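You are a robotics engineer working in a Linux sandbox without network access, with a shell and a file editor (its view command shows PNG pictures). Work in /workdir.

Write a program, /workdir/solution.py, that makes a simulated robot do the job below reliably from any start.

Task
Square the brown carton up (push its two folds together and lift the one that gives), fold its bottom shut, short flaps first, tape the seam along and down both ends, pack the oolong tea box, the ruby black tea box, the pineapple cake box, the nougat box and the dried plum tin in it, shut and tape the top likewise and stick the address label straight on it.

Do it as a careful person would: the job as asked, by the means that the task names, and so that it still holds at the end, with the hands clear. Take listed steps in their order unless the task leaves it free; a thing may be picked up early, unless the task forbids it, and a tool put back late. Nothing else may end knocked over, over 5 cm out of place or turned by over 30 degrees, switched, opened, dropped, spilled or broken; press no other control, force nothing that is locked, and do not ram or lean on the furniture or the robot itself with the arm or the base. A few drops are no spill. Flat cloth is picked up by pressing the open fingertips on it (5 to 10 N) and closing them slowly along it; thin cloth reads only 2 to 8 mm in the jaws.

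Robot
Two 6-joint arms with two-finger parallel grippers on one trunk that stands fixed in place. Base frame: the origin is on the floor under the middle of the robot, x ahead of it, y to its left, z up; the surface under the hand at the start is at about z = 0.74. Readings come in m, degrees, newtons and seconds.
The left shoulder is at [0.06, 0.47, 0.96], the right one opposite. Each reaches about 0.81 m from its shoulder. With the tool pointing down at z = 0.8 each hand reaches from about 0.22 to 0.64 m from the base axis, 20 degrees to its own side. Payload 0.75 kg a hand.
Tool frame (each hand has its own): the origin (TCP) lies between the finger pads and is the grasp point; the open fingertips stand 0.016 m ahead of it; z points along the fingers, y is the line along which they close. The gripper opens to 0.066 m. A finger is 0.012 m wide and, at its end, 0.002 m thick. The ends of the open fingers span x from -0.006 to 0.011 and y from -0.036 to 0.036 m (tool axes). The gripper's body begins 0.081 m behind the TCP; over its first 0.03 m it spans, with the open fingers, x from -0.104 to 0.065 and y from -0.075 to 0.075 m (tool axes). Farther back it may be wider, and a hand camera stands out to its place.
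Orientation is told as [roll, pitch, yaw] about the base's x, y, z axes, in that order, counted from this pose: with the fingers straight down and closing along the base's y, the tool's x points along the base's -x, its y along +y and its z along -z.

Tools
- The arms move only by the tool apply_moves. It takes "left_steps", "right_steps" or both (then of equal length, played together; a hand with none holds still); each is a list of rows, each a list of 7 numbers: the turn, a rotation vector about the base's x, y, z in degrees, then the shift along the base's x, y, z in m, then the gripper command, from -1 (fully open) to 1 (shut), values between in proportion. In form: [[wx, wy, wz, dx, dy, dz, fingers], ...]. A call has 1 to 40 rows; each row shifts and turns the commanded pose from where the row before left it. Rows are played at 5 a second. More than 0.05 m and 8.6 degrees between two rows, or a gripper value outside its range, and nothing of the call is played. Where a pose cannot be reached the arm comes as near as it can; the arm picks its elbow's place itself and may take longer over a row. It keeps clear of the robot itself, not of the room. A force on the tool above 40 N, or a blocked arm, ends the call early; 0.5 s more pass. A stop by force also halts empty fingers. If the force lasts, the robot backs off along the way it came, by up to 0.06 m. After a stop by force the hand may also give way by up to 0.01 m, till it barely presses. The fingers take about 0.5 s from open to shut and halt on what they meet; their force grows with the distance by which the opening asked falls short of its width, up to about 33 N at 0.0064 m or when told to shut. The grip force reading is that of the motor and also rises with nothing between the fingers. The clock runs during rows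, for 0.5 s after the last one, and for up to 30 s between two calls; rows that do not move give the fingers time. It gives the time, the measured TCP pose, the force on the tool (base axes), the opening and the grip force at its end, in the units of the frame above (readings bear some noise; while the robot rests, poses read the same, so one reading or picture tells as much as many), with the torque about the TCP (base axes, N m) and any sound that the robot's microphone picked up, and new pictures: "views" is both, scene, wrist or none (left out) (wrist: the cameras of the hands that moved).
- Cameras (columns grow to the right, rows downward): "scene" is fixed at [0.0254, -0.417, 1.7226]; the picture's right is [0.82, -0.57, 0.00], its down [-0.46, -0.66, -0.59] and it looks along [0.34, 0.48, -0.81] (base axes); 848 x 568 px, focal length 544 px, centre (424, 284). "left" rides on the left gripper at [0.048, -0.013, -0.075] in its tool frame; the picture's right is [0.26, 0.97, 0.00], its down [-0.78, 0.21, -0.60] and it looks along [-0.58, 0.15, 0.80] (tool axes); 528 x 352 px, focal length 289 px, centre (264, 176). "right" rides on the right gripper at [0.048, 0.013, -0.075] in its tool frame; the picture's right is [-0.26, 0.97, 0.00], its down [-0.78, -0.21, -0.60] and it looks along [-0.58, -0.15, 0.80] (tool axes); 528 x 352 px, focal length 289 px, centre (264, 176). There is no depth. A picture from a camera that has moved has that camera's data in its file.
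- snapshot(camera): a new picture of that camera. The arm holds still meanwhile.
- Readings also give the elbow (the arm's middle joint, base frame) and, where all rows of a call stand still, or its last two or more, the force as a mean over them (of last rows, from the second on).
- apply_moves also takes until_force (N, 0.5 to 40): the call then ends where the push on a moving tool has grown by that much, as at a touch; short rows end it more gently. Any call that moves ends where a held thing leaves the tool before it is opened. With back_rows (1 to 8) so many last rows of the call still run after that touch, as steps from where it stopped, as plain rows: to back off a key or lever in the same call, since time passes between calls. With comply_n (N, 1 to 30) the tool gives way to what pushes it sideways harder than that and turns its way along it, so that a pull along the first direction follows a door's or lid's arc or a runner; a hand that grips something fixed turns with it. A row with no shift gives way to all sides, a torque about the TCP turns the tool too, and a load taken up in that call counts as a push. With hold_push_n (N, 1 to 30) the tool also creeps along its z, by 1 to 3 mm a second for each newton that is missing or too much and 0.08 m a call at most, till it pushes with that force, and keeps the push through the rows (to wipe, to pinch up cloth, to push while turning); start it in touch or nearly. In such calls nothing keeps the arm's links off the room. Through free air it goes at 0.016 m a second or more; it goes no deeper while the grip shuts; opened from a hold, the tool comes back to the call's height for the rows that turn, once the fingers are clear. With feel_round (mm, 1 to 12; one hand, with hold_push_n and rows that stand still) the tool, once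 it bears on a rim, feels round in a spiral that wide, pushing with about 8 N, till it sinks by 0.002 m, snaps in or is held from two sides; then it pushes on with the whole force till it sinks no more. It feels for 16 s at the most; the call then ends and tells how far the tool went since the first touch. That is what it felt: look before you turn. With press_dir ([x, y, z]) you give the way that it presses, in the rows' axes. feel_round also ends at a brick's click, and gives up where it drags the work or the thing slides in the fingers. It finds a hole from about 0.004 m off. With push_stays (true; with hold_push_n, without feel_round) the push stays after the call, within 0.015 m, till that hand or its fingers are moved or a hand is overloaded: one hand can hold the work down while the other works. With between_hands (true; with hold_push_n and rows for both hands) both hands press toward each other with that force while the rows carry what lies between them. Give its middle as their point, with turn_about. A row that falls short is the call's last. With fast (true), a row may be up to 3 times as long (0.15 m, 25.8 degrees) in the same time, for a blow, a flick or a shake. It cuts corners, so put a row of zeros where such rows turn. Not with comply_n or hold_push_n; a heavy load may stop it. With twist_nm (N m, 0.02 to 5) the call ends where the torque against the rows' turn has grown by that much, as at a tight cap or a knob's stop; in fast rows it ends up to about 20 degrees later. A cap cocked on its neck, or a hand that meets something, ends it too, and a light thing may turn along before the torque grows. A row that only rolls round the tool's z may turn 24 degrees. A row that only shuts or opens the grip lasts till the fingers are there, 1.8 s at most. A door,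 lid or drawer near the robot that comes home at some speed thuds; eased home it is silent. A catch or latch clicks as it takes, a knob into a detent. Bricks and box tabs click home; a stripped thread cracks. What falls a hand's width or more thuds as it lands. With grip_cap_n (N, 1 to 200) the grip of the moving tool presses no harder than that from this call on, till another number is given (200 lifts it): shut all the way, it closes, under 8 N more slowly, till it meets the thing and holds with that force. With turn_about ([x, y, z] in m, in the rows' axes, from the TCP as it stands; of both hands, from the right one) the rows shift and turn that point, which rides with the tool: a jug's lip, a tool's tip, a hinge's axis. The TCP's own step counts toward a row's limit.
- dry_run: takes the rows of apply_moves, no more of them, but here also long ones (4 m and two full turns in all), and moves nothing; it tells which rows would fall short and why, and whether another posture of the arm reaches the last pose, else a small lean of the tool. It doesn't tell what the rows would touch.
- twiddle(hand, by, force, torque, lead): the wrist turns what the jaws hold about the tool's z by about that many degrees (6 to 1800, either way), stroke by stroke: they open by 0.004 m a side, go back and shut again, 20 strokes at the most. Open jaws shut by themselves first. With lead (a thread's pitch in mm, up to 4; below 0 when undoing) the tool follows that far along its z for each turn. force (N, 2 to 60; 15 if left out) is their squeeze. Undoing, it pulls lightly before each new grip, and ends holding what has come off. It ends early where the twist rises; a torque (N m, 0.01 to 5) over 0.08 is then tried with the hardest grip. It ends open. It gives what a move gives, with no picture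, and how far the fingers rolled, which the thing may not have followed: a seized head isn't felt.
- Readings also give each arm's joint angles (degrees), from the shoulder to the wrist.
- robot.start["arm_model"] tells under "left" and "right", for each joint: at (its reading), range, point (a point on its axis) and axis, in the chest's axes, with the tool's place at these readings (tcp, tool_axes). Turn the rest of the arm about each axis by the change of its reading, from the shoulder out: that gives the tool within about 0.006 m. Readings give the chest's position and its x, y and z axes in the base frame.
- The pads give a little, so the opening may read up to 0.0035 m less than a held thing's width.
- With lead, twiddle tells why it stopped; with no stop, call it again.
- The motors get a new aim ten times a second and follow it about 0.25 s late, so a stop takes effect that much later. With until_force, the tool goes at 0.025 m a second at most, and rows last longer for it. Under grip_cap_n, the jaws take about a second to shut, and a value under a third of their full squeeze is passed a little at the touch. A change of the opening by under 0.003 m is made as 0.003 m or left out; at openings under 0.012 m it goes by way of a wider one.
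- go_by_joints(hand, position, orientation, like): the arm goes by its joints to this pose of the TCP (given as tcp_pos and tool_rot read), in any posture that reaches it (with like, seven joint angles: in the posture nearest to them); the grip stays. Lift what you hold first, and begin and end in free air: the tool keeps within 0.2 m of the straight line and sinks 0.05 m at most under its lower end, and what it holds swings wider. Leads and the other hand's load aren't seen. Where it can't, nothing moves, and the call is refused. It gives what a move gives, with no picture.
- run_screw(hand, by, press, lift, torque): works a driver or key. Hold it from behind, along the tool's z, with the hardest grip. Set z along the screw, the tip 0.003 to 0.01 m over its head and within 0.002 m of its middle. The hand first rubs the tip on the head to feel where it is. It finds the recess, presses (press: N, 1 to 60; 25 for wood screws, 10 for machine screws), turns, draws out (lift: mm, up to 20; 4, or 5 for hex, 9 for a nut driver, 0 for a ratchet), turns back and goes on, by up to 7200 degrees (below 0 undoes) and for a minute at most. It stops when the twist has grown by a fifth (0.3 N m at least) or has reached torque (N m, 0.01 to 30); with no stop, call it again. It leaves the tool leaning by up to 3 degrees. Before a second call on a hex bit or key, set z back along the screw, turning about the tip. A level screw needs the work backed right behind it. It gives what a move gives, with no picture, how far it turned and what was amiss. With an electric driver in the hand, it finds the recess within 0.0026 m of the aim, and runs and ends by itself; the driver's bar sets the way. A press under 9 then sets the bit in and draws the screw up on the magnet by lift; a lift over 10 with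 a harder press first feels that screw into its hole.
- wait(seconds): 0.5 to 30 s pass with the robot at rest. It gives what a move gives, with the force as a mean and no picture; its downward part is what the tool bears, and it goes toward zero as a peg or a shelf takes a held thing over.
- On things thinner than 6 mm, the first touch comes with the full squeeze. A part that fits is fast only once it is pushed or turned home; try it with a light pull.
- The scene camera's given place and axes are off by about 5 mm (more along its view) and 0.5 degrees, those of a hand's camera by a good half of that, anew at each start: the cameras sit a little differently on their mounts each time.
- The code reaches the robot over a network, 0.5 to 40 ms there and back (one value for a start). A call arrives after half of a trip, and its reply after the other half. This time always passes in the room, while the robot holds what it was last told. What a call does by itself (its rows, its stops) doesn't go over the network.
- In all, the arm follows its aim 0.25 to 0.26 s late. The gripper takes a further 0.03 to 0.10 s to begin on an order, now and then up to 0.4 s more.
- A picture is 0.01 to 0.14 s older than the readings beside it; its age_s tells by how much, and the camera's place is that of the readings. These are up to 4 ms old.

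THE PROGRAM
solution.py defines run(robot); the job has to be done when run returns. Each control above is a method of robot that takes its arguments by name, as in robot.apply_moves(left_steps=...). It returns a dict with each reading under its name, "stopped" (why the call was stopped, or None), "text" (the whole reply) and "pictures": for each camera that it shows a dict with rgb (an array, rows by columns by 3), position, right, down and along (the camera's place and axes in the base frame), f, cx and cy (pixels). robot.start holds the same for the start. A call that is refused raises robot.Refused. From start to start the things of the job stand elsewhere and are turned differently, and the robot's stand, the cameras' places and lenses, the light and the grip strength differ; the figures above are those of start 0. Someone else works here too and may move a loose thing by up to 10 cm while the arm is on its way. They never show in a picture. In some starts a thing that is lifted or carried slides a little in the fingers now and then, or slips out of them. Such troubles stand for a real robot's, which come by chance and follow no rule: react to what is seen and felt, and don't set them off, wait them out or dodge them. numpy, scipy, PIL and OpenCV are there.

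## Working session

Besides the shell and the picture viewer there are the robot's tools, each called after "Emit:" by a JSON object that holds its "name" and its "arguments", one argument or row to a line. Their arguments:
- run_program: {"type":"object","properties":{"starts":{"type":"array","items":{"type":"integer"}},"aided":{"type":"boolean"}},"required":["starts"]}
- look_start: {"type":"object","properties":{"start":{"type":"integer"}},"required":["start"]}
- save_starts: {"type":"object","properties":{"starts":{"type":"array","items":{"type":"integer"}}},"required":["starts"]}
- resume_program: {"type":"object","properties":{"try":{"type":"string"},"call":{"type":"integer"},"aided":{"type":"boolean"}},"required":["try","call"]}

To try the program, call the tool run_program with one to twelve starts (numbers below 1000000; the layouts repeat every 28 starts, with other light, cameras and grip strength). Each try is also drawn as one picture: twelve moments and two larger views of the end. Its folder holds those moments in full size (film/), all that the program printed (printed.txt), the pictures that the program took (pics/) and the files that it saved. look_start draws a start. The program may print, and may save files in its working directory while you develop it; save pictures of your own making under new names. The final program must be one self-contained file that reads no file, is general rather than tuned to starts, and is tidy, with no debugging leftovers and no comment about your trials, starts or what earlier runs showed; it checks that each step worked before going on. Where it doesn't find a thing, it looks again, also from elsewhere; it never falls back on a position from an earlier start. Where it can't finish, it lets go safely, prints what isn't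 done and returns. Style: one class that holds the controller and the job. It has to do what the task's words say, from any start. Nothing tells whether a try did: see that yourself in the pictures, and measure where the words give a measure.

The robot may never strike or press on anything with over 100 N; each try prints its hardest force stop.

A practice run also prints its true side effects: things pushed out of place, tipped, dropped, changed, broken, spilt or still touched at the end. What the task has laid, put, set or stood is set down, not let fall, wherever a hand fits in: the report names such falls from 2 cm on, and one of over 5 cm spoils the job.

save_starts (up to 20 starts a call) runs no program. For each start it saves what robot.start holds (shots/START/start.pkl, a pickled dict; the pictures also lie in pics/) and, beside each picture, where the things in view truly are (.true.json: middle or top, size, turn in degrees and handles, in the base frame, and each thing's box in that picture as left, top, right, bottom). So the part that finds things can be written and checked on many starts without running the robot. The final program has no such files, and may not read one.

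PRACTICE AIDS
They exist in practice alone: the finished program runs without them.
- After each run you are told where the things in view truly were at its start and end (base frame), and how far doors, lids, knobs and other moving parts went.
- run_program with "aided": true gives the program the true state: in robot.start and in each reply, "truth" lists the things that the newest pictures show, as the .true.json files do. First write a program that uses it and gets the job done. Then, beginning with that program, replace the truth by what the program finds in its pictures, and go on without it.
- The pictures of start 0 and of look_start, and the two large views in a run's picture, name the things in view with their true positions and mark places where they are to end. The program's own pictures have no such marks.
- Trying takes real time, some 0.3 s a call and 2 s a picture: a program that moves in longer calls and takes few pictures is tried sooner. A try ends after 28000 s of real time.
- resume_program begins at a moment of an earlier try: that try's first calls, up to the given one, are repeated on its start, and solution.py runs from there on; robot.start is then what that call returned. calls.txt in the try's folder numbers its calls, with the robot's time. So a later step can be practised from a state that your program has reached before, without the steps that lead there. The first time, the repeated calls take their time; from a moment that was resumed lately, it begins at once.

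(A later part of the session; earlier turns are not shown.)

```bash
cd /workdir && cat src/e_fold.py
```

```text
    # ------------------------------------------------------------------ the job: folding the flaps

    def holding(self, x=0.0, height=0.0, azimuth=-90):
        """The left hand's pose with a fingertip on each long flap."""
        return self.box @ tip((x, 0.06, self.top() + height), bearing(azimuth, 28), -Z)

    def wedging(self, x=0.0, y=0.0, z=0.0):
        """The left hand's pose, or so far from it, with a fingertip on the right short flap and a finger's back on the left one."""
        return self.box @ shift(0.04 + x, y - 0.017, self.top() - 0.032 + z) @ turn(Y, -12) @ tip((0, 0, 0), bearing(-90, 65), -X)

    def fold_short_flaps(self):
        """Folds both short flaps in at once. The left hand stays on them."""
        def short(hand, inward, height, lean):
            point = (0, SIDE[hand] * (HALF_LENGTH - inward), self.top() + height)
            return self.box @ tip(point, bearing(-90 * SIDE[hand], 90 - lean), -X)

        sweep = [(-0.085, 0.114, 45), (-0.085, 0.014, 45), (-0.045, 0.026, 45), (-0.01, 0.046, 30), (0.03, 0.046, 22),
                 (0.04, 0.019, 22), (0.04, -0.018, 22), (0.036, -0.046, 22)]
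        paths = {hand: [short(hand, *stop) for stop in sweep] for hand in HANDS}
        self.opening.update(left=0, right=0)
        self.travel(**paths)
        self.move(**{hand: paths[hand][1] for hand in HANDS})
        self.settle(*HANDS)
        self.move(**{hand: paths[hand][2:] for hand in HANDS}, speed=0.06, dwell=5)
        self.move([short("left", 0.04, -0.006, 22), short("left", 0.04, 0.054, 15)],
                  [short("right", 0.04, -0.018, 30), short("right", 0.04, -0.018, 48)])
        self.opening["left"] = OPEN
        self.move(left=self.wedging(y=0.015, z=0.075))
        self.move(left=[self.wedging(y=0.015, z=0.03), self.wedging()], speed=0.05)
        self.move(right=[short("right", 0, 0.024, 50), short("right", -0.04, 0.064, 50)])

    def bending(self, hand, angle, out=0.0, down=0.0):
        """The pose that pinches a long flap from its end: the back one for the left hand, the front one for the right."""
        side = SIDE[hand]
        hinge = self.box @ shift(x=side * (HALF_WIDTH + CARD / 2), z=self.top() - 0.0025 - down) @ turn(Y, -side * angle)
        return hinge @ tool((0, side * (0.096 + out), 0.056), bearing(-90 * side, 17), side * Z)

    def bend_flap(self, hand, start, end):
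        """Takes a long flap between the open fingers, raises it if it is spread, pinches it and bends it in."""
        upright = self.bending(hand, max(start, 0))
        path = [pose(self.bending(hand, start, out)[:3, 3], upright[:3, :3]) for out in (0.06, 0)] + [upright]
        path += [self.bending(hand, angle, down=0.003) for angle in np.linspace(max(start, 0), end, 9)]
        self.opening[hand] = 0.045 if start > -15 else OPEN
        self.travel(**{hand: path + [self.bending(hand, 76)]})
        self.move(**{hand: path[1:3]}, speed=0.07)
        self.jaws(**{hand: 0}, grip_cap_n=200)
        if not 0.0008 < self.width(hand) < 0.012:
            raise Trouble("the fingers missed a long flap")
        self.move(**{hand: path[3:]}, speed=0.05, dwell=3)

    def fold_long_flaps(self):
        """Bends the long flaps in with a pinch, as the light carton would slide off a push. The left hand stays on them."""
        def pushing(angle, y=0.0):
            x, z = HALF_WIDTH + CARD - OPEN / 2 - 0.058 * sin(angle), 0.004 + 0.058 * cos(angle)
            return self.box @ shift(y=y) @ inverse(self.box) @ self.holding(x, z, -98)

        self.bend_flap("right", self.flaps[0], 36)
        self.move(left=[self.wedging(0.015, 0.005, 0.03), self.wedging(0.01, 0.04, 0.12), self.wedging(0.01, 0.16, 0.12)])
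        self.move(right=[self.bending("right", angle, down=0.003) for angle in (60, 76)], speed=0.05)
        self.bend_flap("left", self.flaps[2], 78)
        self.move(left=[self.bending("left", angle) for angle in (58, 38)], speed=0.06)
        self.jaws(left=0.04)
        self.move(left=self.bending("left", 30, 0.06))
        self.opening["left"] = OPEN
        self.move(left=[pushing(-5, 0.09), pushing(-5)])
        self.move(left=[*map(pushing, (15, 32, 48)), self.holding(0, 0.028), self.holding(0, 0.016)], speed=0.05)
        self.jaws(right=0.008)
        self.move(right=self.bending("right", 78, 0.07), speed=0.06)
        self.move(self.holding(0, -0.008), shift(0, -0.03, 0.08) @ self.bending("right", 45, 0.07), speed=0.08)
        self.flaps, self.tacked, self.covered = np.full(4, 90.0), False, np.zeros(3, bool)
        views = next(self.looks(vec(*self.box[:2, 3], self.top() - 0.03), ["right"]))
        self.see_carton([views])
        if self.gaping(views[0]):
            raise Trouble("the flaps did not fold shut")

    def gaping(self, view):
        """Whether the view shows a gap in the middle of the carton's shut face."""
        patch = block(np.linspace(-0.045, 0.045, 45), np.linspace(-0.035, 0.02, 12), (self.top(),))
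        light = np.log(sample(np.float32(view["rgb"]), project(view, apply(self.box, patch))[0][None])[0] + 10)
        return (np.abs(light - np.median(light, 0)).max(1) > 0.4).mean() > 0.11

    # ------------------------------------------------------------------ the job: taping

    def in_hand(self, swivel=None, play=None):
        """The gun's pose in the right hand. It swivels between the pads, and tilts by the jaws' play."""
        swivel, play = self.swivel if swivel is None else swivel, self.droop if play is None else play
        return turn(Y, -swivel - 90) @ turn(Z, play) @ pose(-GRIP - self.slid)

    def see_gun_in_hand(self):
        """Shows the gun to the cameras, beside the carton, and finds how it sits in the fingers."""
        def shape(p):
            return gun(self.where("right") @ turn(Y, -p[0] - 90) @ turn(Z, p[1]) @ pose(-GRIP - (p[2], 0, p[3])))

        def looks():
            for y, slope in ((-0.21, 45), (-0.19, 35), (-0.23, 55)):
                self.move(right=self.rolling(y, 0.06, slope), dwell=2)
                yield [self.view(camera) for camera in (*HANDS, "scene")]

        if self.width("right") < 0.012:
            raise Trouble("the tape gun has slipped out")
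        found = self.locate("tape gun in the hand", looks(), ["maroon", "amber"], shape,
                            (self.swivel, -2, -0.018, -0.006), (6, 3, 0.007, 0.007), within=2, least=0.28)
        self.swivel, self.droop, self.slid = found[0], found[1], vec(found[2], 0, found[3])

    def leaning(self, rest, bank, swivel, height=0.0):
        """The right hand's pose while the gun is raised from its resting pose about its nose; bank 90 is flat."""
        return shift(z=height) @ rest @ turn_about(NOSE, Y, 90 - bank) @ inverse(self.in_hand(swivel, 0))

    def take_gun(self):
        """Grips the lying gun's handle and lets the gun swivel under its weight until it hangs ahead of the fingers."""
        self.slid, self.droop, rest = 0.011 * Z, 0.0, self.gun_home
        rest = self.see_gun(self.looks(apply(rest, (-0.16, 0.04, 0)), ["right"], 0.33), rest)
        self.opening["right"] = OPEN
        self.travel(right=[self.leaning(rest, 90, 90, 0.1), self.leaning(rest, 32, -3)])
        rest = self.approach(rest, lambda T: dict(right=self.leaning(T, 90, 90, 0.06)), self.see_gun)
        self.move(right=self.leaning(rest, 90, 90), speed=0.05)
        self.jaws(right=0, grip_cap_n=200)
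        if not 0.012 < self.width("right") < 0.028:
            raise Trouble("the fingers missed the tape gun")
        self.move(right=[self.leaning(rest, bank, 1.6 * bank - 54) for bank in (75, 60, 45, 32)], speed=0.08)
        self.move(right=self.leaning(rest, 32, -3, 0.12))
        hanging, tilt = self.aim("right"), 28
        self.swivel, self.slid = -30, vec(-0.016, 0, -0.003)
        for _ in range(3):
            self.move(right=hanging @ turn(Y, -tilt), spin=20)
            self.see_gun_in_hand()
            if self.swivel < -25:
                break
            tilt += self.swivel + 30

    def put_gun_back(self):
        self.slid[2] = 0.011
        self.move(right=self.leaning(self.gun_home, 15, self.swivel, 0.08))
        self.move(right=[self.leaning(self.gun_home, 15 + 75 * k, self.swivel + (80 - self.swivel) * k, 0.002)
                         for k in np.linspace(0, 1, 6)], speed=0.07)
        self.jaws(right=OPEN)
        self.move(right=shift(z=0.1) @ self.aim("right"), speed=0.08)

    def rolling(self, y, height, slope, play=None, box=None):
        """The right hand's pose with the roller's axis there over the seam, and the gun's nose sloping down to the left."""
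        axes = np.column_stack([bearing(90, slope), bearing(90, slope - 90), X])
        return ((self.box if box is None else box) @ pose((0, y, self.top() + height), axes)
                @ inverse(self.in_hand(play=play)))

    def roll(self, *stops, speed=0.04):
        """Takes the roller through these stops, and steers it back over the seam at each. The arm flexes with the slope."""
        for stop in stops:
            self.move(right=self.rolling(*stop, box=self.box @ shift(x=self.steer)), speed=speed, spin=12)
            off = (inverse(self.box) @ self.where("right") @ self.in_hand())[0, 3] - self.aside - FLEX * (stop[2] - 45)
            self.steer = np.clip(self.steer - 0.7 * off, self.aside - 0.02, self.aside + 0.02)

    def hover(self, *stops):
        """Takes the roller through free air, and lines it up at the last stop."""
        self.steer, self.heard = self.aside + FLEX * (stops[-1][2] - 45), []
        self.move(right=[self.rolling(*stop, box=self.box @ shift(x=self.steer)) for stop in stops])
        self.settle("right", at=self.in_hand()[:3, 3], within=0.003)

    def behind(self, gap, height=-0.05, box=None, hand="left"):
        """The hand's pose with both open fingertips at the carton's end on its side."""
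        point = (0, SIDE[hand] * (END + gap), self.top() + height)
        return (self.box if box is None else box) @ tip(point, bearing(-90 * SIDE[hand], 35), -Z)

    def steadying(self, height):
        return self.box @ tip((-0.048, 0.06, self.top() + height), bearing(-35, 35), -Z) @ turn(Z, 45) @ shift(y=0.011)

    def slid_to(self, y):
        return placed(self.box[0, 3], y, 0)

    def finish_strip(self, lift, place):
        """Rolls on to the right end, slides the carton to place, rolls down that end and cuts. The left hand rises
        through these poses and backs the carton. Returns whether tape was heard going onto the end."""
        self.roll((-END - 0.014, DECK + 0.005, 27, PLAY), (-END - 0.028, 0, 27), speed=0.02)
        self.opening["left"] = OPEN
        self.move(left=[*lift, self.behind(0.04, 0.04), self.behind(0.025)])
        self.move(left=self.behind(0), speed=0.04)
        self.roll((-SIDING, -0.016, 27, -PLAY), speed=0.02)
        self.box, self.heard = place, []
        self.move(self.behind(0), self.rolling(-SIDING, -0.016, 27, -PLAY, place @ shift(x=self.steer)), speed=0.05)
        self.roll(*[(-SIDING, height, 27, -PLAY) for height in (0.002, -0.025, -0.05)], speed=0.02)
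        self.roll((-SIDING - 0.002, -0.05, 58, -PLAY), (-END - 0.03, -0.045, 45, -PLAY))
        self.move([self.behind(0.025), self.behind(0.04, 0.06)],
                  [self.rolling(-END - 0.05, -0.03, 40), self.rolling(-0.21, 0.06, 45)], speed=0.08)
        return "rip" in self.heard

    def tack(self):
        """Tapes from the middle to the right while the left hand holds the flaps shut. The tape rips as it goes down."""
        for self.aside in (-0.003, -0.012, 0.006, -0.02, 0.014):
            self.hover((0, 0.04, 48))
            self.roll((0.005, DECK, 48, PLAY), (-0.025, DECK, 44, PLAY), (-0.07, DECK + 0.003, 32, PLAY))
            if self.heard.count("rip") > 1:
                self.covered[2] = self.finish_strip([self.holding(0, 0.04)], self.box)
                self.tacked = True
                return
            self.move(right=[self.rolling(-0.09, 0.035, 36), self.rolling(-0.21, 0.06, 45)], speed=0.06)
            self.see_gun_in_hand()
        raise Trouble("the tape does not take on the seam")

    def push_box(self):
        """Pushes the shut carton to the right, until the gun reaches its left end."""
        place = easiest("right", [self.slid_to(y) for y in np.arange(-0.06, -0.17, -0.01)], lambda box: [
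            self.rolling(END, -0.042, 78, PLAY, box), self.rolling(END + 0.04, 0.05, 45, box=box)])
        self.opening["left"] = OPEN
        self.travel(left=[self.behind(0.03, 0.05), self.behind(0.004, box=place)])
        self.move(self.behind(0.025), self.rolling(-0.21, 0.06, 45, box=place))
        self.move(left=[self.behind(0.006), self.behind(0.004, box=place)], speed=0.05)
        self.box = place
        self.move(left=[self.behind(0.025), self.behind(0.04, 0.06)])
        self.see_carton(self.looks(vec(*place[:2, 3], self.top() - 0.03), ["left"]), 6)

    def strip(self):
        """Tapes from the first place that is still bare to the right end, and brings the carton back."""
        if not self.covered[:2].all():
            self.push_box()
        self.see_gun_in_hand()
        self.opening["left"] = 0.02
        self.travel(left=[self.steadying(0.05), self.steadying(0)])
        self.move(left=self.steadying(-0.013), speed=0.03)
        if not self.covered[0]:
            self.hover((0, 0.06, 45), (END + 0.04, 0.05, 45), (END + 0.04, 0, 50), (END + 0.038, -0.042, 70))
            self.roll((SIDING, -0.042, 78, PLAY), (SIDING, -0.005, 70, PLAY), (SIDING + 0.004, 0.007, 60, PLAY),
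                      (END - 0.008, DECK + 0.007, 50, PLAY), (0.08, DECK, 47, PLAY), speed=0.02)
        elif not self.covered[1]:
            self.hover((0, 0.06, 45), (END - 0.006, 0.04, 46))
            self.roll((END - 0.006, DECK, 46, PLAY), (0.06, DECK, 46, PLAY))
        else:
            self.hover((0, 0.04, 42))
        self.roll((0, DECK, 42, PLAY), (-0.07, DECK + 0.003, 32, PLAY))
        over = self.box @ tip((-0.03, END + 0.02, self.top() + 0.06), bearing(-62, 62), -Z)
        self.covered[2] |= self.finish_strip([self.steadying(0.04), over], self.slid_to(self.folding_place()[1, 3]))

    def taped(self, views):
        """Where along the left end, the seam and the right end the views show tape."""
        down, along = np.arange(0.006, 0.037, 0.005), np.linspace(-0.104, 0.104, 27)
        found = []
        for normal, line in ((Y, END * Y - down[:, None] * Z), (Z, along[:, None] * Y), (-Y, -END * Y - down[:, None] * Z)):
            points = apply(self.box @ shift(z=self.top()), line[:, None] + vec(-0.012, 0.012, -0.045, 0.045)[:, None] * X)
            found.append(np.zeros(len(line), bool))
            for view in views:
                if unit(view["pose"][:3, 3] - points[0, 0]) @ self.box[:3, :3] @ normal > 0.15:
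                    rgb = sample(cv2.GaussianBlur(np.float32(view["rgb"]), (0, 0), 1), project(view, points)[0]) + 1
                    warmth = np.log(rgb[..., 0] / rgb[..., 2])
                    found[-1] |= (warmth[:, :2].min(1) - warmth[:, 2:].max(1) > 0.055) & (warmth[:, 2:].max(1) > 0.25)
        return found

    def inspect_tape(self, hands):
        """Whether these hands' cameras see tape on the left end, the seam and the right end."""
        views = next(self.looks(apply(self.box, self.top() * Z), hands, 0.38))
        self.see_carton([views], 6)
        self.travel(**{hand: [self.watching(hand, apply(self.box, (0, SIDE[hand] * END, self.top() - 0.02)), 0.27, 38)]
                       for hand in hands})
        return np.array([found.mean() for found in self.taped(views + [self.view(hand) for hand in hands])]) > (0.8, 0.92, 0.8)

    def tape(self):
        self.take_gun()
        if not self.tacked:
            self.tack()
        for offset in (0, 0, -0.007, 0.007):
            self.aside = -0.004 + offset
            self.strip()
            self.covered |= self.inspect_tape(["left"])
            if self.covered.all():
                break
        self.put_gun_back()
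        self.covered = self.inspect_tape(HANDS)
        if not self.covered.all():
            raise Trouble("the tape does not cover the seam and both ends")
```

```bash
cd /workdir && cat src/f_pack.py src/d_square.py
```

```text
    # ------------------------------------------------------------------ the job: packing

    @staticmethod
    def clamping(hand, middle, angle, gap):
        """The pose with one fingertip at an end of the carton, which is turned by the angle about its long axis."""
        side = SIDE[hand]
        T = turn(Z, 42 * side) @ tip((0, 0, 0), -side * Y, Z)
        return middle @ turn(Y, 50 + angle) @ shift(y=side * (END + gap)) @ pose(0.012 * T[:3, 1] * np.sign(T[1, 1] * side)) @ T

    def quarter_turn(self, before, after, place):
        """Turns the carton between two fingertips, which are so high above the table before and after."""
        step = difference(self.box, place)
        stops = [(self.box @ shift(z=TABLE + before), 0, gap) for gap in (0.02, -0.01)]
        stops += [(advanced(self.box, step * angle / 90) @ shift(z=TABLE + 0.155), angle, -0.01) for angle in range(0, 91, 10)]
        stops += [(place @ shift(z=TABLE + after - 0.002), 90, gap) for gap in (-0.01, 0.02)]
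        paths = {hand: [self.clamping(hand, *stop) for stop in stops] for hand in HANDS}
        if self.opening["left"] == self.opening["right"] == 0.02:
            self.move(**{hand: [self.clamping(hand, self.box @ shift(z=TABLE + 0.11), angle, 0.025) for angle in range(90, -1, -15)]
                         for hand in HANDS})
        else:
            self.opening.update(left=0.02, right=0.02)
            self.travel(**{hand: [self.clamping(hand, stops[2][0] @ shift(z=0.035), 0, 0.04), *paths[hand]] for hand in HANDS})
        self.move(**{hand: paths[hand][0] for hand in HANDS})
        self.settle(*HANDS)
        self.move(**{hand: paths[hand][1] for hand in HANDS}, speed=0.03)
        self.move(**{hand: paths[hand][2:-1] for hand in HANDS}, speed=0.06, spin=25)
        self.move(**{hand: paths[hand][-1] for hand in HANDS}, speed=0.05)
        self.box = place

    def turn_over(self, place):
        self.quarter_turn(0.108, 0.0785, self.box)
        self.quarter_turn(0.0785, 0.0705, place)
        self.move(**{hand: self.clamping(hand, place @ shift(z=TABLE + 0.23), 90, 0.04) for hand in HANDS})
        self.legs, self.flaps = False, np.zeros(4)
        self.see_carton(loose=20)

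    def spread_flaps(self):
        """Bends the top flaps outward, out of the hand's way."""
        sweep = [(0.03, 0.12), (0.03, 0.058), (-0.02, 0.05), (-0.045, 0.025), (-0.052, -0.012), (-0.055, 0.04), (-0.055, 0.12)]
        for across, half, opening, pitch in ((Y, HALF_LENGTH, OPEN, 62), (X, HALF_WIDTH, 0, 45)):
            paths = {hand: [self.box @ tip(SIDE[hand] * (half - inward) * across + (self.top() + height) * Z,
                                           bearing(-90 * SIDE[hand], pitch), -Z) for inward, height in sweep] for hand in HANDS}
            self.opening.update(left=opening, right=opening)
            self.travel(**paths)
            self.move(**{hand: paths[hand][1:5] for hand in HANDS}, speed=0.06, dwell=8)
            self.move(**{hand: paths[hand][5:] for hand in HANDS})
        self.move(**{hand: shift(y=0.15 * SIDE[hand]) @ self.aim(hand) for hand in HANDS})
        self.flaps = np.full(4, -55.0)
        self.see_carton(loose=20)

    def packing_place(self):
        return placed(max(0.37, self.edge + 0.09), np.clip(0.3 * self.lane + 0.01, self.lane - 0.07, self.lane + 0.065), 0)

    def see_goods(self, name, looks, guess, spread, least=0.1):
        """The pose of the thing's foot, and its size as it stands. It is looked for upright first."""
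        colour, (length, width, height), _ = GOODS[name]
        for more, views in enumerate(looks):
            views = [dict(view, pose=inverse(guess) @ view["pose"]) for view in views]
            for size in [(length, width, height), (length, height, width), (width, height, length)][:3 if more else 1]:
                place, tint, edges = match(views, colour, size, spread)
                if tint > least and edges > 0.45 and tint + edges > 0.58 + least:
                    return guess @ placed(*place[:2], wrap(place[2], 180) * (size[0] != size[1]), place[3]), size
        raise Trouble(f"the {name} is not to be seen")

    def pick(self, name, foot, size):
        """Lifts the thing by its long sides. Returns the hand's pose in the thing's frame."""
        held = shift(z=size[2] - 0.006) @ turn(Y, -min(17, 7 + 340 * abs(GOODS[name][2][1]))) @ DOWN

        def path(yaw):
            grip = foot @ turn(Z, yaw) @ held
            return [grip @ shift(z=-0.13), grip, shift(z=0.15) @ grip, self.setting(name, 0, 0.14) @ held]

        yaw = easiest("left", (0, -35, 35, -70, 70) if size[0] == size[1] else (0, 180), path)
        self.opening["left"] = OPEN
        self.travel(left=path(yaw))
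        foot = self.approach(foot @ turn(Z, yaw), lambda T: dict(left=T @ held @ shift(0.035, 0, -0.065)),
                             lambda looks, T: self.see_goods(name, looks, T, (0.11, 0.11, 25))[0])
        foot[2, 3] = (foot[2, 3] + BOARD) / 2
        self.move(left=foot @ held @ shift(z=-0.04))
        self.settle("left")
        self.move(left=foot @ held, speed=0.06)
        self.jaws(left=0, grip_cap_n=16)
        if abs(self.width("left") - size[1]) > 0.007:
            raise Trouble(f"the fingers missed the {name}")
        self.move(left=shift(z=0.15) @ foot @ held)
        return held

    def setting(self, name, part, height, aside=0.0):
        """The thing's pose on this part of the way from the carton's middle to its place, tilted so that the hand clears the walls."""
        _, size, (x, y) = GOODS[name]
        along = np.interp(part, (0.4, 0.8), (np.clip(y, -0.035, 0.052), y + aside))
        tilt = turn_about((-size[1] / 2 * np.sign(x), 0, 0), Y, np.interp(height, (0.02, 0.12), (-17 * np.sign(x), -17 * (x > 0))))
        return self.box @ shift(part * x, along, BOARD + height) @ tilt @ turn(Z, 90 - 100 * height if y > 0.02 else -90)

    def set_down(self, name, held):
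        self.move(left=self.setting(name, 0, 0.14) @ held, spin=35)
        self.settle("left")
        view = self.view("right")
        self.see_carton([[view, self.view("scene")]], 4)
        with contextlib.suppress(Trouble):
            foot = self.see_goods(name, [[view]], self.where("left") @ inverse(held), (0.015, 0.015, 6), 0)[0]
            held = inverse(foot) @ self.where("left")
        self.move(left=self.setting(name, 0.4, 0.07) @ held, speed=0.08)
        for aside in (0, 0.008, -0.008):
            self.move(left=[self.setting(name, *stop, aside) @ held for stop in ((0.8, 0.046), (1, 0.02), (1, 0))], speed=0.06)
            if difference(self.aim("left"), self.where("left"))[5] < 0.009:
                break
        self.jaws(left=self.width("left") + 0.009)
        self.move(left=[self.setting(name, *stop) @ held for stop in ((1, 0.02), (0.4, 0.07), (0, 0.14))], speed=0.08)

    def pack(self, name):
        around, spread, hands = self.stock, (0.22, 0.2, 90), ["left"]
        for _ in range(4):
            try:
                foot, size = self.see_goods(name, self.looks(around, hands), pose(around), spread)
                self.set_down(name, self.pick(name, foot, size))
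                return
            except Trouble as trouble:
                print("trying again:", trouble)
                self.move(left=shift(z=0.93 - min(self.aim("left")[2, 3], 0.93)) @ self.aim("left"))
        raise Trouble(f"the {name} is not packed")

    # ------------------------------------------------------------------ the job: labelling

    def see_label(self, looks, guess, spread=(0.04, 0.04, 10)):
        height = guess[2, 3]
        found = self.locate("label", looks, ["white"], lambda p: label(placed(*p, height)),
                            (*guess[:2, 3], yaw_of(guess)), spread, least=0.4)
        return placed(*found, height)

    def peeling(self, sheet, back=0.0, height=0.0, ahead=0.0, slant=None):
        """The right hand's pose that pinches the label's near end, which juts out over the feeder."""
        pinch = sheet @ tool((ahead - 0.048, 0.018, height), bearing(-40, 18), -bearing(50, 0))
        return pinch @ turn(Y, self.slant if slant is None else slant) @ shift(z=-0.011 - back)

    def take_label(self):
        def path(slant):
            return [self.peeling(sheet, *stop, 0, slant) for stop in ((0.035, 0.08), (0.035, 0), (0, 0), (0, 0.1))]

        sheet = self.see_label(self.looks(self.feeder[:3, 3], ["right"], 0.33), self.feeder, (0.08, 0.08, 25))
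        self.opening["right"], self.slant = 0.03, easiest("right", (0, 8, 16, 24, 32), path)
        self.travel(right=path(self.slant))
        sheet = self.approach(sheet, lambda T: dict(right=self.peeling(T, 0.035)), self.see_label)
        self.move(right=self.peeling(sheet), speed=0.03)
        self.settle("right")
        self.jaws(right=0, grip_cap_n=200)
        self.move(right=self.peeling(sheet, 0, 0.06), speed=0.03)
        self.move(right=self.peeling(sheet, 0, 0.13))

    def stick_label(self):
        """Lays the label on the carton from its drooping end on, and rubs it down."""
        def rubbing(x, height):
            return sheet @ tip((x, 0, height), bearing(180, 55), -Z)

        self.see_carton(self.looks(apply(self.box, self.top() * Z), ["left"]), 4)
        sheet = self.box @ placed(-0.026, 0, 92, self.top())
        self.opening["left"] = 0
        self.travel(left=[rubbing(0.1, 0.1), rubbing(0, 0)])
        self.move(right=self.peeling(sheet, 0, 0.12, 0.012))
        self.move(right=self.peeling(sheet, 0, 0.07, 0.012), speed=0.05)
        self.settle("right")
        self.move(right=[self.peeling(sheet, 0, *stop) for stop in ((0.04, 0.008), (0.025, 0.003), (0.012, 0), (0.005, 0))], speed=0.03)
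        self.move(left=[rubbing(0.035, 0.04), rubbing(0.035, -0.007)], speed=0.04, dwell=3)
        self.jaws(right=0.012)
        self.move(right=[self.peeling(sheet, 0.015, 0.008), self.peeling(sheet, 0.04, 0.012)], speed=0.02)
        self.move(right=self.peeling(sheet, 0.07, 0.1))
        self.opening["right"] = OPEN
        self.travel(right=[self.behind(0.05, 0.06, hand="right"), self.behind(0.005, hand="right")])
        self.move(right=[self.behind(0.025, hand="right"), self.behind(0.005, hand="right")], speed=0.06)
        for self.opening["left"] in (0, 0.028, 0.056):
            self.move(left=[rubbing(0.04, 0.025), rubbing(0.045, -0.007), rubbing(-0.05, -0.007), rubbing(-0.05, 0.025)], speed=0.05)
        self.move(rubbing(0.1, 0.1), [self.behind(0.025, hand="right"), self.behind(0.05, 0.08, hand="right")])
        views = next(self.looks(sheet[:3, 3]))
        self.see_carton(iter([views]), 4)
        found = inverse(self.box) @ self.see_label(iter([views]), sheet, (0.03, 0.03, 15))
        if abs(yaw_of(found) - 90) > 8 or abs(found[0, 3]) > HALF_WIDTH - 0.034:
            raise Trouble("the label sits askew")
    # ------------------------------------------------------------------ the job: finding the things

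    def get_ready(self):
        views = self.survey()
        self.calibrate(views)
        middle = vec(0.45, 0.05, TABLE)

        def again(target):
            return itertools.chain([views], self.looks(target))

        flat = carton(FLAT, [0] * 4, True)
        x, y, yaw = self.locate("carton", again(middle), ["card"], lambda p: moved(lying(*p, FLAT), flat),
                                (0.47, 0.1, 0), (0.12, 0.2, 25))
        self.edge = self.locate("table's edge", again(middle), ["table"],
                                lambda p: [block((p[0], 0.7), (y - 0.5, y + 0.4), (TABLE,))], [x - 0.2], [0.07], least=0.1)[0]
        self.gun_home = self.see_gun(again(vec(x, y - 0.37, TABLE)), placed(x + 0.15, y - 0.42, 0), 0.1)
        self.lane, self.stock, self.feeder = y - HALF_WIDTH, vec(x - 0.01, y + 0.26, BOARD), placed(x - 0.02, y - 0.54, 0, 0.815)
        self.box, self.skew, self.lean = placed(x, y, yaw), FLAT, {}

    def see_lying_carton(self, looks=None, guess=None):
        guess = self.box if guess is None else guess
        x, y, yaw, self.skew = self.locate(
            "carton", looks or self.looks(apply(guess, (0, -0.06, TABLE + 0.03))), ["card"],
            lambda p: moved(lying(*p), carton(p[3], [0] * 4, True)),
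            (*guess[:2, 3], yaw_of(guess), self.skew), (0.05, 0.05, 10, 2 if self.skew < 5 else 15))
        self.box = placed(x, y, yaw)
        return self.box

    def see_carton(self, looks=None, loose=12, skew=90):
        """Updates the standing carton's place, skew and upper flaps."""
        x, y = self.box[:2, 3]
        found = self.locate("carton", looks or self.looks(vec(x, y, self.top() - 0.02)), ["card"],
                            lambda p: moved(placed(*p[:3], TABLE), carton(p[3], p[4:], self.legs)),
                            (x, y, yaw_of(self.box), skew, *self.flaps), (0.025, 0.025, 8, loose / 2 if self.legs else 1, *[loose] * 4),
                            least=0.3 if min(self.flaps) < -20 else 0.45)
        self.box, self.skew, self.flaps = placed(*found[:3]), found[3], found[4:]

    def see_gun(self, looks, guess, spread=0.05):
        def rest(x, y, yaw, error=0.0):
            return placed(x, y, yaw, TABLE + 0.029 + error) @ pose(-GRIP)

        found = self.locate("tape gun", looks, ["scarlet"], lambda p: gun(rest(*p), roll=False),
                            (*apply(guess, GRIP)[:2], yaw_of(guess), 0), (spread, spread, 20, 0.004), least=0.5)
        return rest(*found[:3])

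    def top(self):
        """The height of the shut flaps' outer face."""
        return TABLE + WALL + (LEG + 0.002 if self.legs else 0.004)

    # ------------------------------------------------------------------ the job: squaring up

    def open_out(self):
        """Pushes the flat carton's folds together and lifts the right one until the walls stand."""
        low = vec(-0.02, HALF_LENGTH, TABLE + CARD)

        def finger(hand, point, lean):
            return self.box @ pose(point) @ turn(Y, -15) @ tip((0, 0, 0), bearing(-90 * SIDE[hand], 90 - lean), -X)

        def diagonal(angle):
            return vec(0, -2 * HALF_LENGTH - 2 * HALF_WIDTH * cos(angle), 2 * HALF_WIDTH * sin(angle))

        def pushing(angle, force, aside=0.0):
            push = self.box[:3, :3] @ unit(diagonal(angle)) * force
            fold = low + (0, -np.interp(angle, (56, 66, 80), (0.006, 0.085, 0.1)), 0)
            rise, lean = np.interp(angle, (48, 56, 90), (-0.001, 0.008, 0.018)), np.interp(angle, (48, 98), (22, 52))
            left = finger("left", fold + (0, 0.002 + aside, rise), lean)
            right = finger("right", fold + diagonal(angle) - (0, 0.004 + aside, 0.005 + 0.005 * sin(angle)), 10)
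            return dict(left=self.pressing("left", left, push * (1, 1, 0) - 3 * Z * (angle < 30)),
                        right=self.pressing("right", right, -push))

        def span():
            return np.linalg.norm(apply(self.where("left"), 0.016 * Z) - apply(self.where("right"), 0.016 * Z))

        def beside(height):
            return dict(left=finger("left", low + (0, 0.011, height), 10),
                        right=finger("right", low + diagonal(self.skew) + (0, -0.019, height - 0.003), 5))

        self.see_lying_carton()
        self.opening.update(left=0, right=0)
        self.travel(**{hand: [T, beside(0)[hand]] for hand, T in beside(0.12).items()})
        self.approach(self.box, lambda _: beside(0.03), self.see_lying_carton)
        self.move(**beside(0), speed=0.04)
        force = 19
        self.move(**pushing(self.skew, 3), speed=0.04)
        self.move(**pushing(self.skew, force), speed=0.04)
        extra = span() - np.linalg.norm(diagonal(self.skew))
        for angle in (a for a in (14, 26, 38, 48, 56, 66, 78, 88, 98) if a > self.skew):
            for _ in range(3):
                self.move(**pushing(angle, force), speed=0.05)
                excess = span() - extra - np.linalg.norm(diagonal(angle))
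                force = np.clip(force + 300 * excess, 5, 25 if angle < 50 else 18)
                if excess < 0.005:
                    break
            if excess > 0.015:
                break
        for back, part in ((88, 0.9), (78, 0.8), (66, 0.6), (56, 0.4), (48, 0.2), (38, 0)):
            if back < angle:
                self.move(**pushing(back, force * part), speed=0.07)
        self.move(**{hand: [T, shift(z=0.14) @ T] for hand, T in pushing(28, 0, 0.012).items()}, speed=0.08)
        self.box, self.skew = self.box @ shift(y=-0.02), 42
        self.see_lying_carton()
        if self.skew < 20:
            raise Trouble("the carton did not give")

    @staticmethod
    def pinching(hand, box, skew, lean):
        """The pose that pinches a long upper flap of the carton, whose foot has this pose."""
        along = np.interp(lean, (28, 57), (0.058, 0.035)) - HALF_WIDTH * cos(skew)
        point = SIDE[hand] * vec(HALF_WIDTH * sin(skew) + CARD / 2, along, 0)
        return box @ tool(point + (LEG + WALL + FLAP - 0.024) * Z, bearing(-90 * SIDE[hand], 90 - lean), SIDE[hand] * Y)

    def stand_up(self):
        """Takes the opened carton by its back bottom flap and stands it on its top flaps."""
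        skew, depth = self.skew, HALF_WIDTH * sin(self.skew) + CARD
        start = lying(*self.box[:2, 3], yaw_of(self.box), skew) @ shift(x=-depth)
        goal = placed(self.edge + 0.13, np.clip(0.02, self.lane - 0.06, self.lane + 0.02), 0, TABLE) @ shift(x=-depth)
        step = difference(start @ turn(Y, 90), shift(x=-0.03) @ goal)
        upright = turn_about(apply(goal, (2 * depth, 0, LEG + WALL)), Y, 12)

        def tipped(angle, lift, lean):
            part = max(0, angle - 20) / 70
            foot = shift(z=lift) @ advanced(start @ turn(Y, 90), step * part) @ turn(Y, angle - 90) @ shift(x=depth)
            return self.pinching("left", foot, skew, lean)

        def path(lean):
            stops = ((0, 0.032, 0.13, 35), (0, 0.032, 0.018, 35), (0, 0, 0.004, 33), (14, 0, 0, 24))
            entering = [pose(tipped(angle, 0, lean)[:3, 3] + out * start[:3, 2] + up * Z, tipped(pitch, 0, lean)[:3, :3])
                        for angle, out, up, pitch in stops]
            standing = self.pinching("left", goal @ shift(depth, 0, 0.001), skew, lean)
            return [*entering, *(tipped(angle, 0.016 + angle / 9000, lean) for angle in range(24, 80, 11)),
                    *(shift(x, 0, z) @ upright @ standing for x, z in ((-0.03, 0.02), (-0.015, 0.005))), standing]

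        self.lean["left"] = easiest("left", (28, 33, 38, 44, 52), path)
        way = path(self.lean["left"])
        self.opening["left"] = OPEN
        self.park("right")
        self.travel(left=way)
        self.move(left=shift(z=0.03) @ way[1])
        self.settle("left")
        self.move(left=way[1:4], speed=0.06)
        self.jaws(left=0)
        if not 0.0008 < self.width("left") < 0.012:
            raise Trouble("the fingers missed the carton's flap")
        self.move(left=way[4:], speed=0.08, spin=22)
        self.box, self.legs, self.flaps = placed(*goal[:2, 3], 0) @ shift(x=depth), True, np.zeros(4)
        self.see_carton(self.looks(apply(self.box, (self.top() - 0.02) * Z), ["right"]), skew=skew + 7)

    def overbend(self, to, place):
        """Shears the standing carton past square, so that it springs back to square, and sets it at place."""
        def pins(hand, lean):
            skews = [*np.linspace(self.skew, to, 10), *np.linspace(to, 90, 5)[1:]]
            poses = [self.pinching(hand, shift(z=TABLE + 0.002) @ box, skew, lean)
                     for box, skew in [*zip(itertools.repeat(self.box), skews), (place, 90)]]
            return [shift(0, 0.06 * SIDE[hand], 0.075) @ poses[0], *poses, shift(z=0.08) @ poses[-1]]

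        def through(part, **options):
            self.move(**{hand: pins(hand, self.lean[hand])[part] for hand in HANDS}, **options)

        free = [hand for hand in HANDS if self.opening[hand] > 0]
        for hand in free:
            self.lean[hand], self.opening[hand] = easiest(hand, (40, 46, 34, 52), lambda lean: pins(hand, lean)), 0.05
        self.travel(**{hand: pins(hand, self.lean[hand]) for hand in free})
        through(slice(1, 2), speed=0.08)
        self.jaws(left=0, right=0)
        if not all(0.0008 < self.width(hand) < 0.012 for hand in HANDS):
            raise Trouble("the fingers missed the carton's flaps")
        through(slice(2, 11), speed=0.07, dwell=10)
        through(slice(11, 16), speed=0.07)
        self.settle(*HANDS, within=0.004)
        self.jaws(left=0.025, right=0.025)
        through(slice(16, 17), speed=0.1)
        self.box = place
        self.see_carton(loose=20)

    def square_up(self):
        """Overbends the carton, by as much as it sprang back before, until it stays square."""
        spring = 55
        for within in (3.5, 4.5, 6, 7):
            to = 90 + spring * np.sign(90 - self.skew)
            self.overbend(to, self.folding_place())
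            if abs(self.skew - 90) < within:
                return
            spring = min(abs(to - self.skew), 74)
        raise Trouble("the carton does not stay square")

    def folding_place(self):
        return placed(max(0.385, self.edge + 0.1), np.clip(0.04, self.lane - 0.07, self.lane + 0.08), 0)
```

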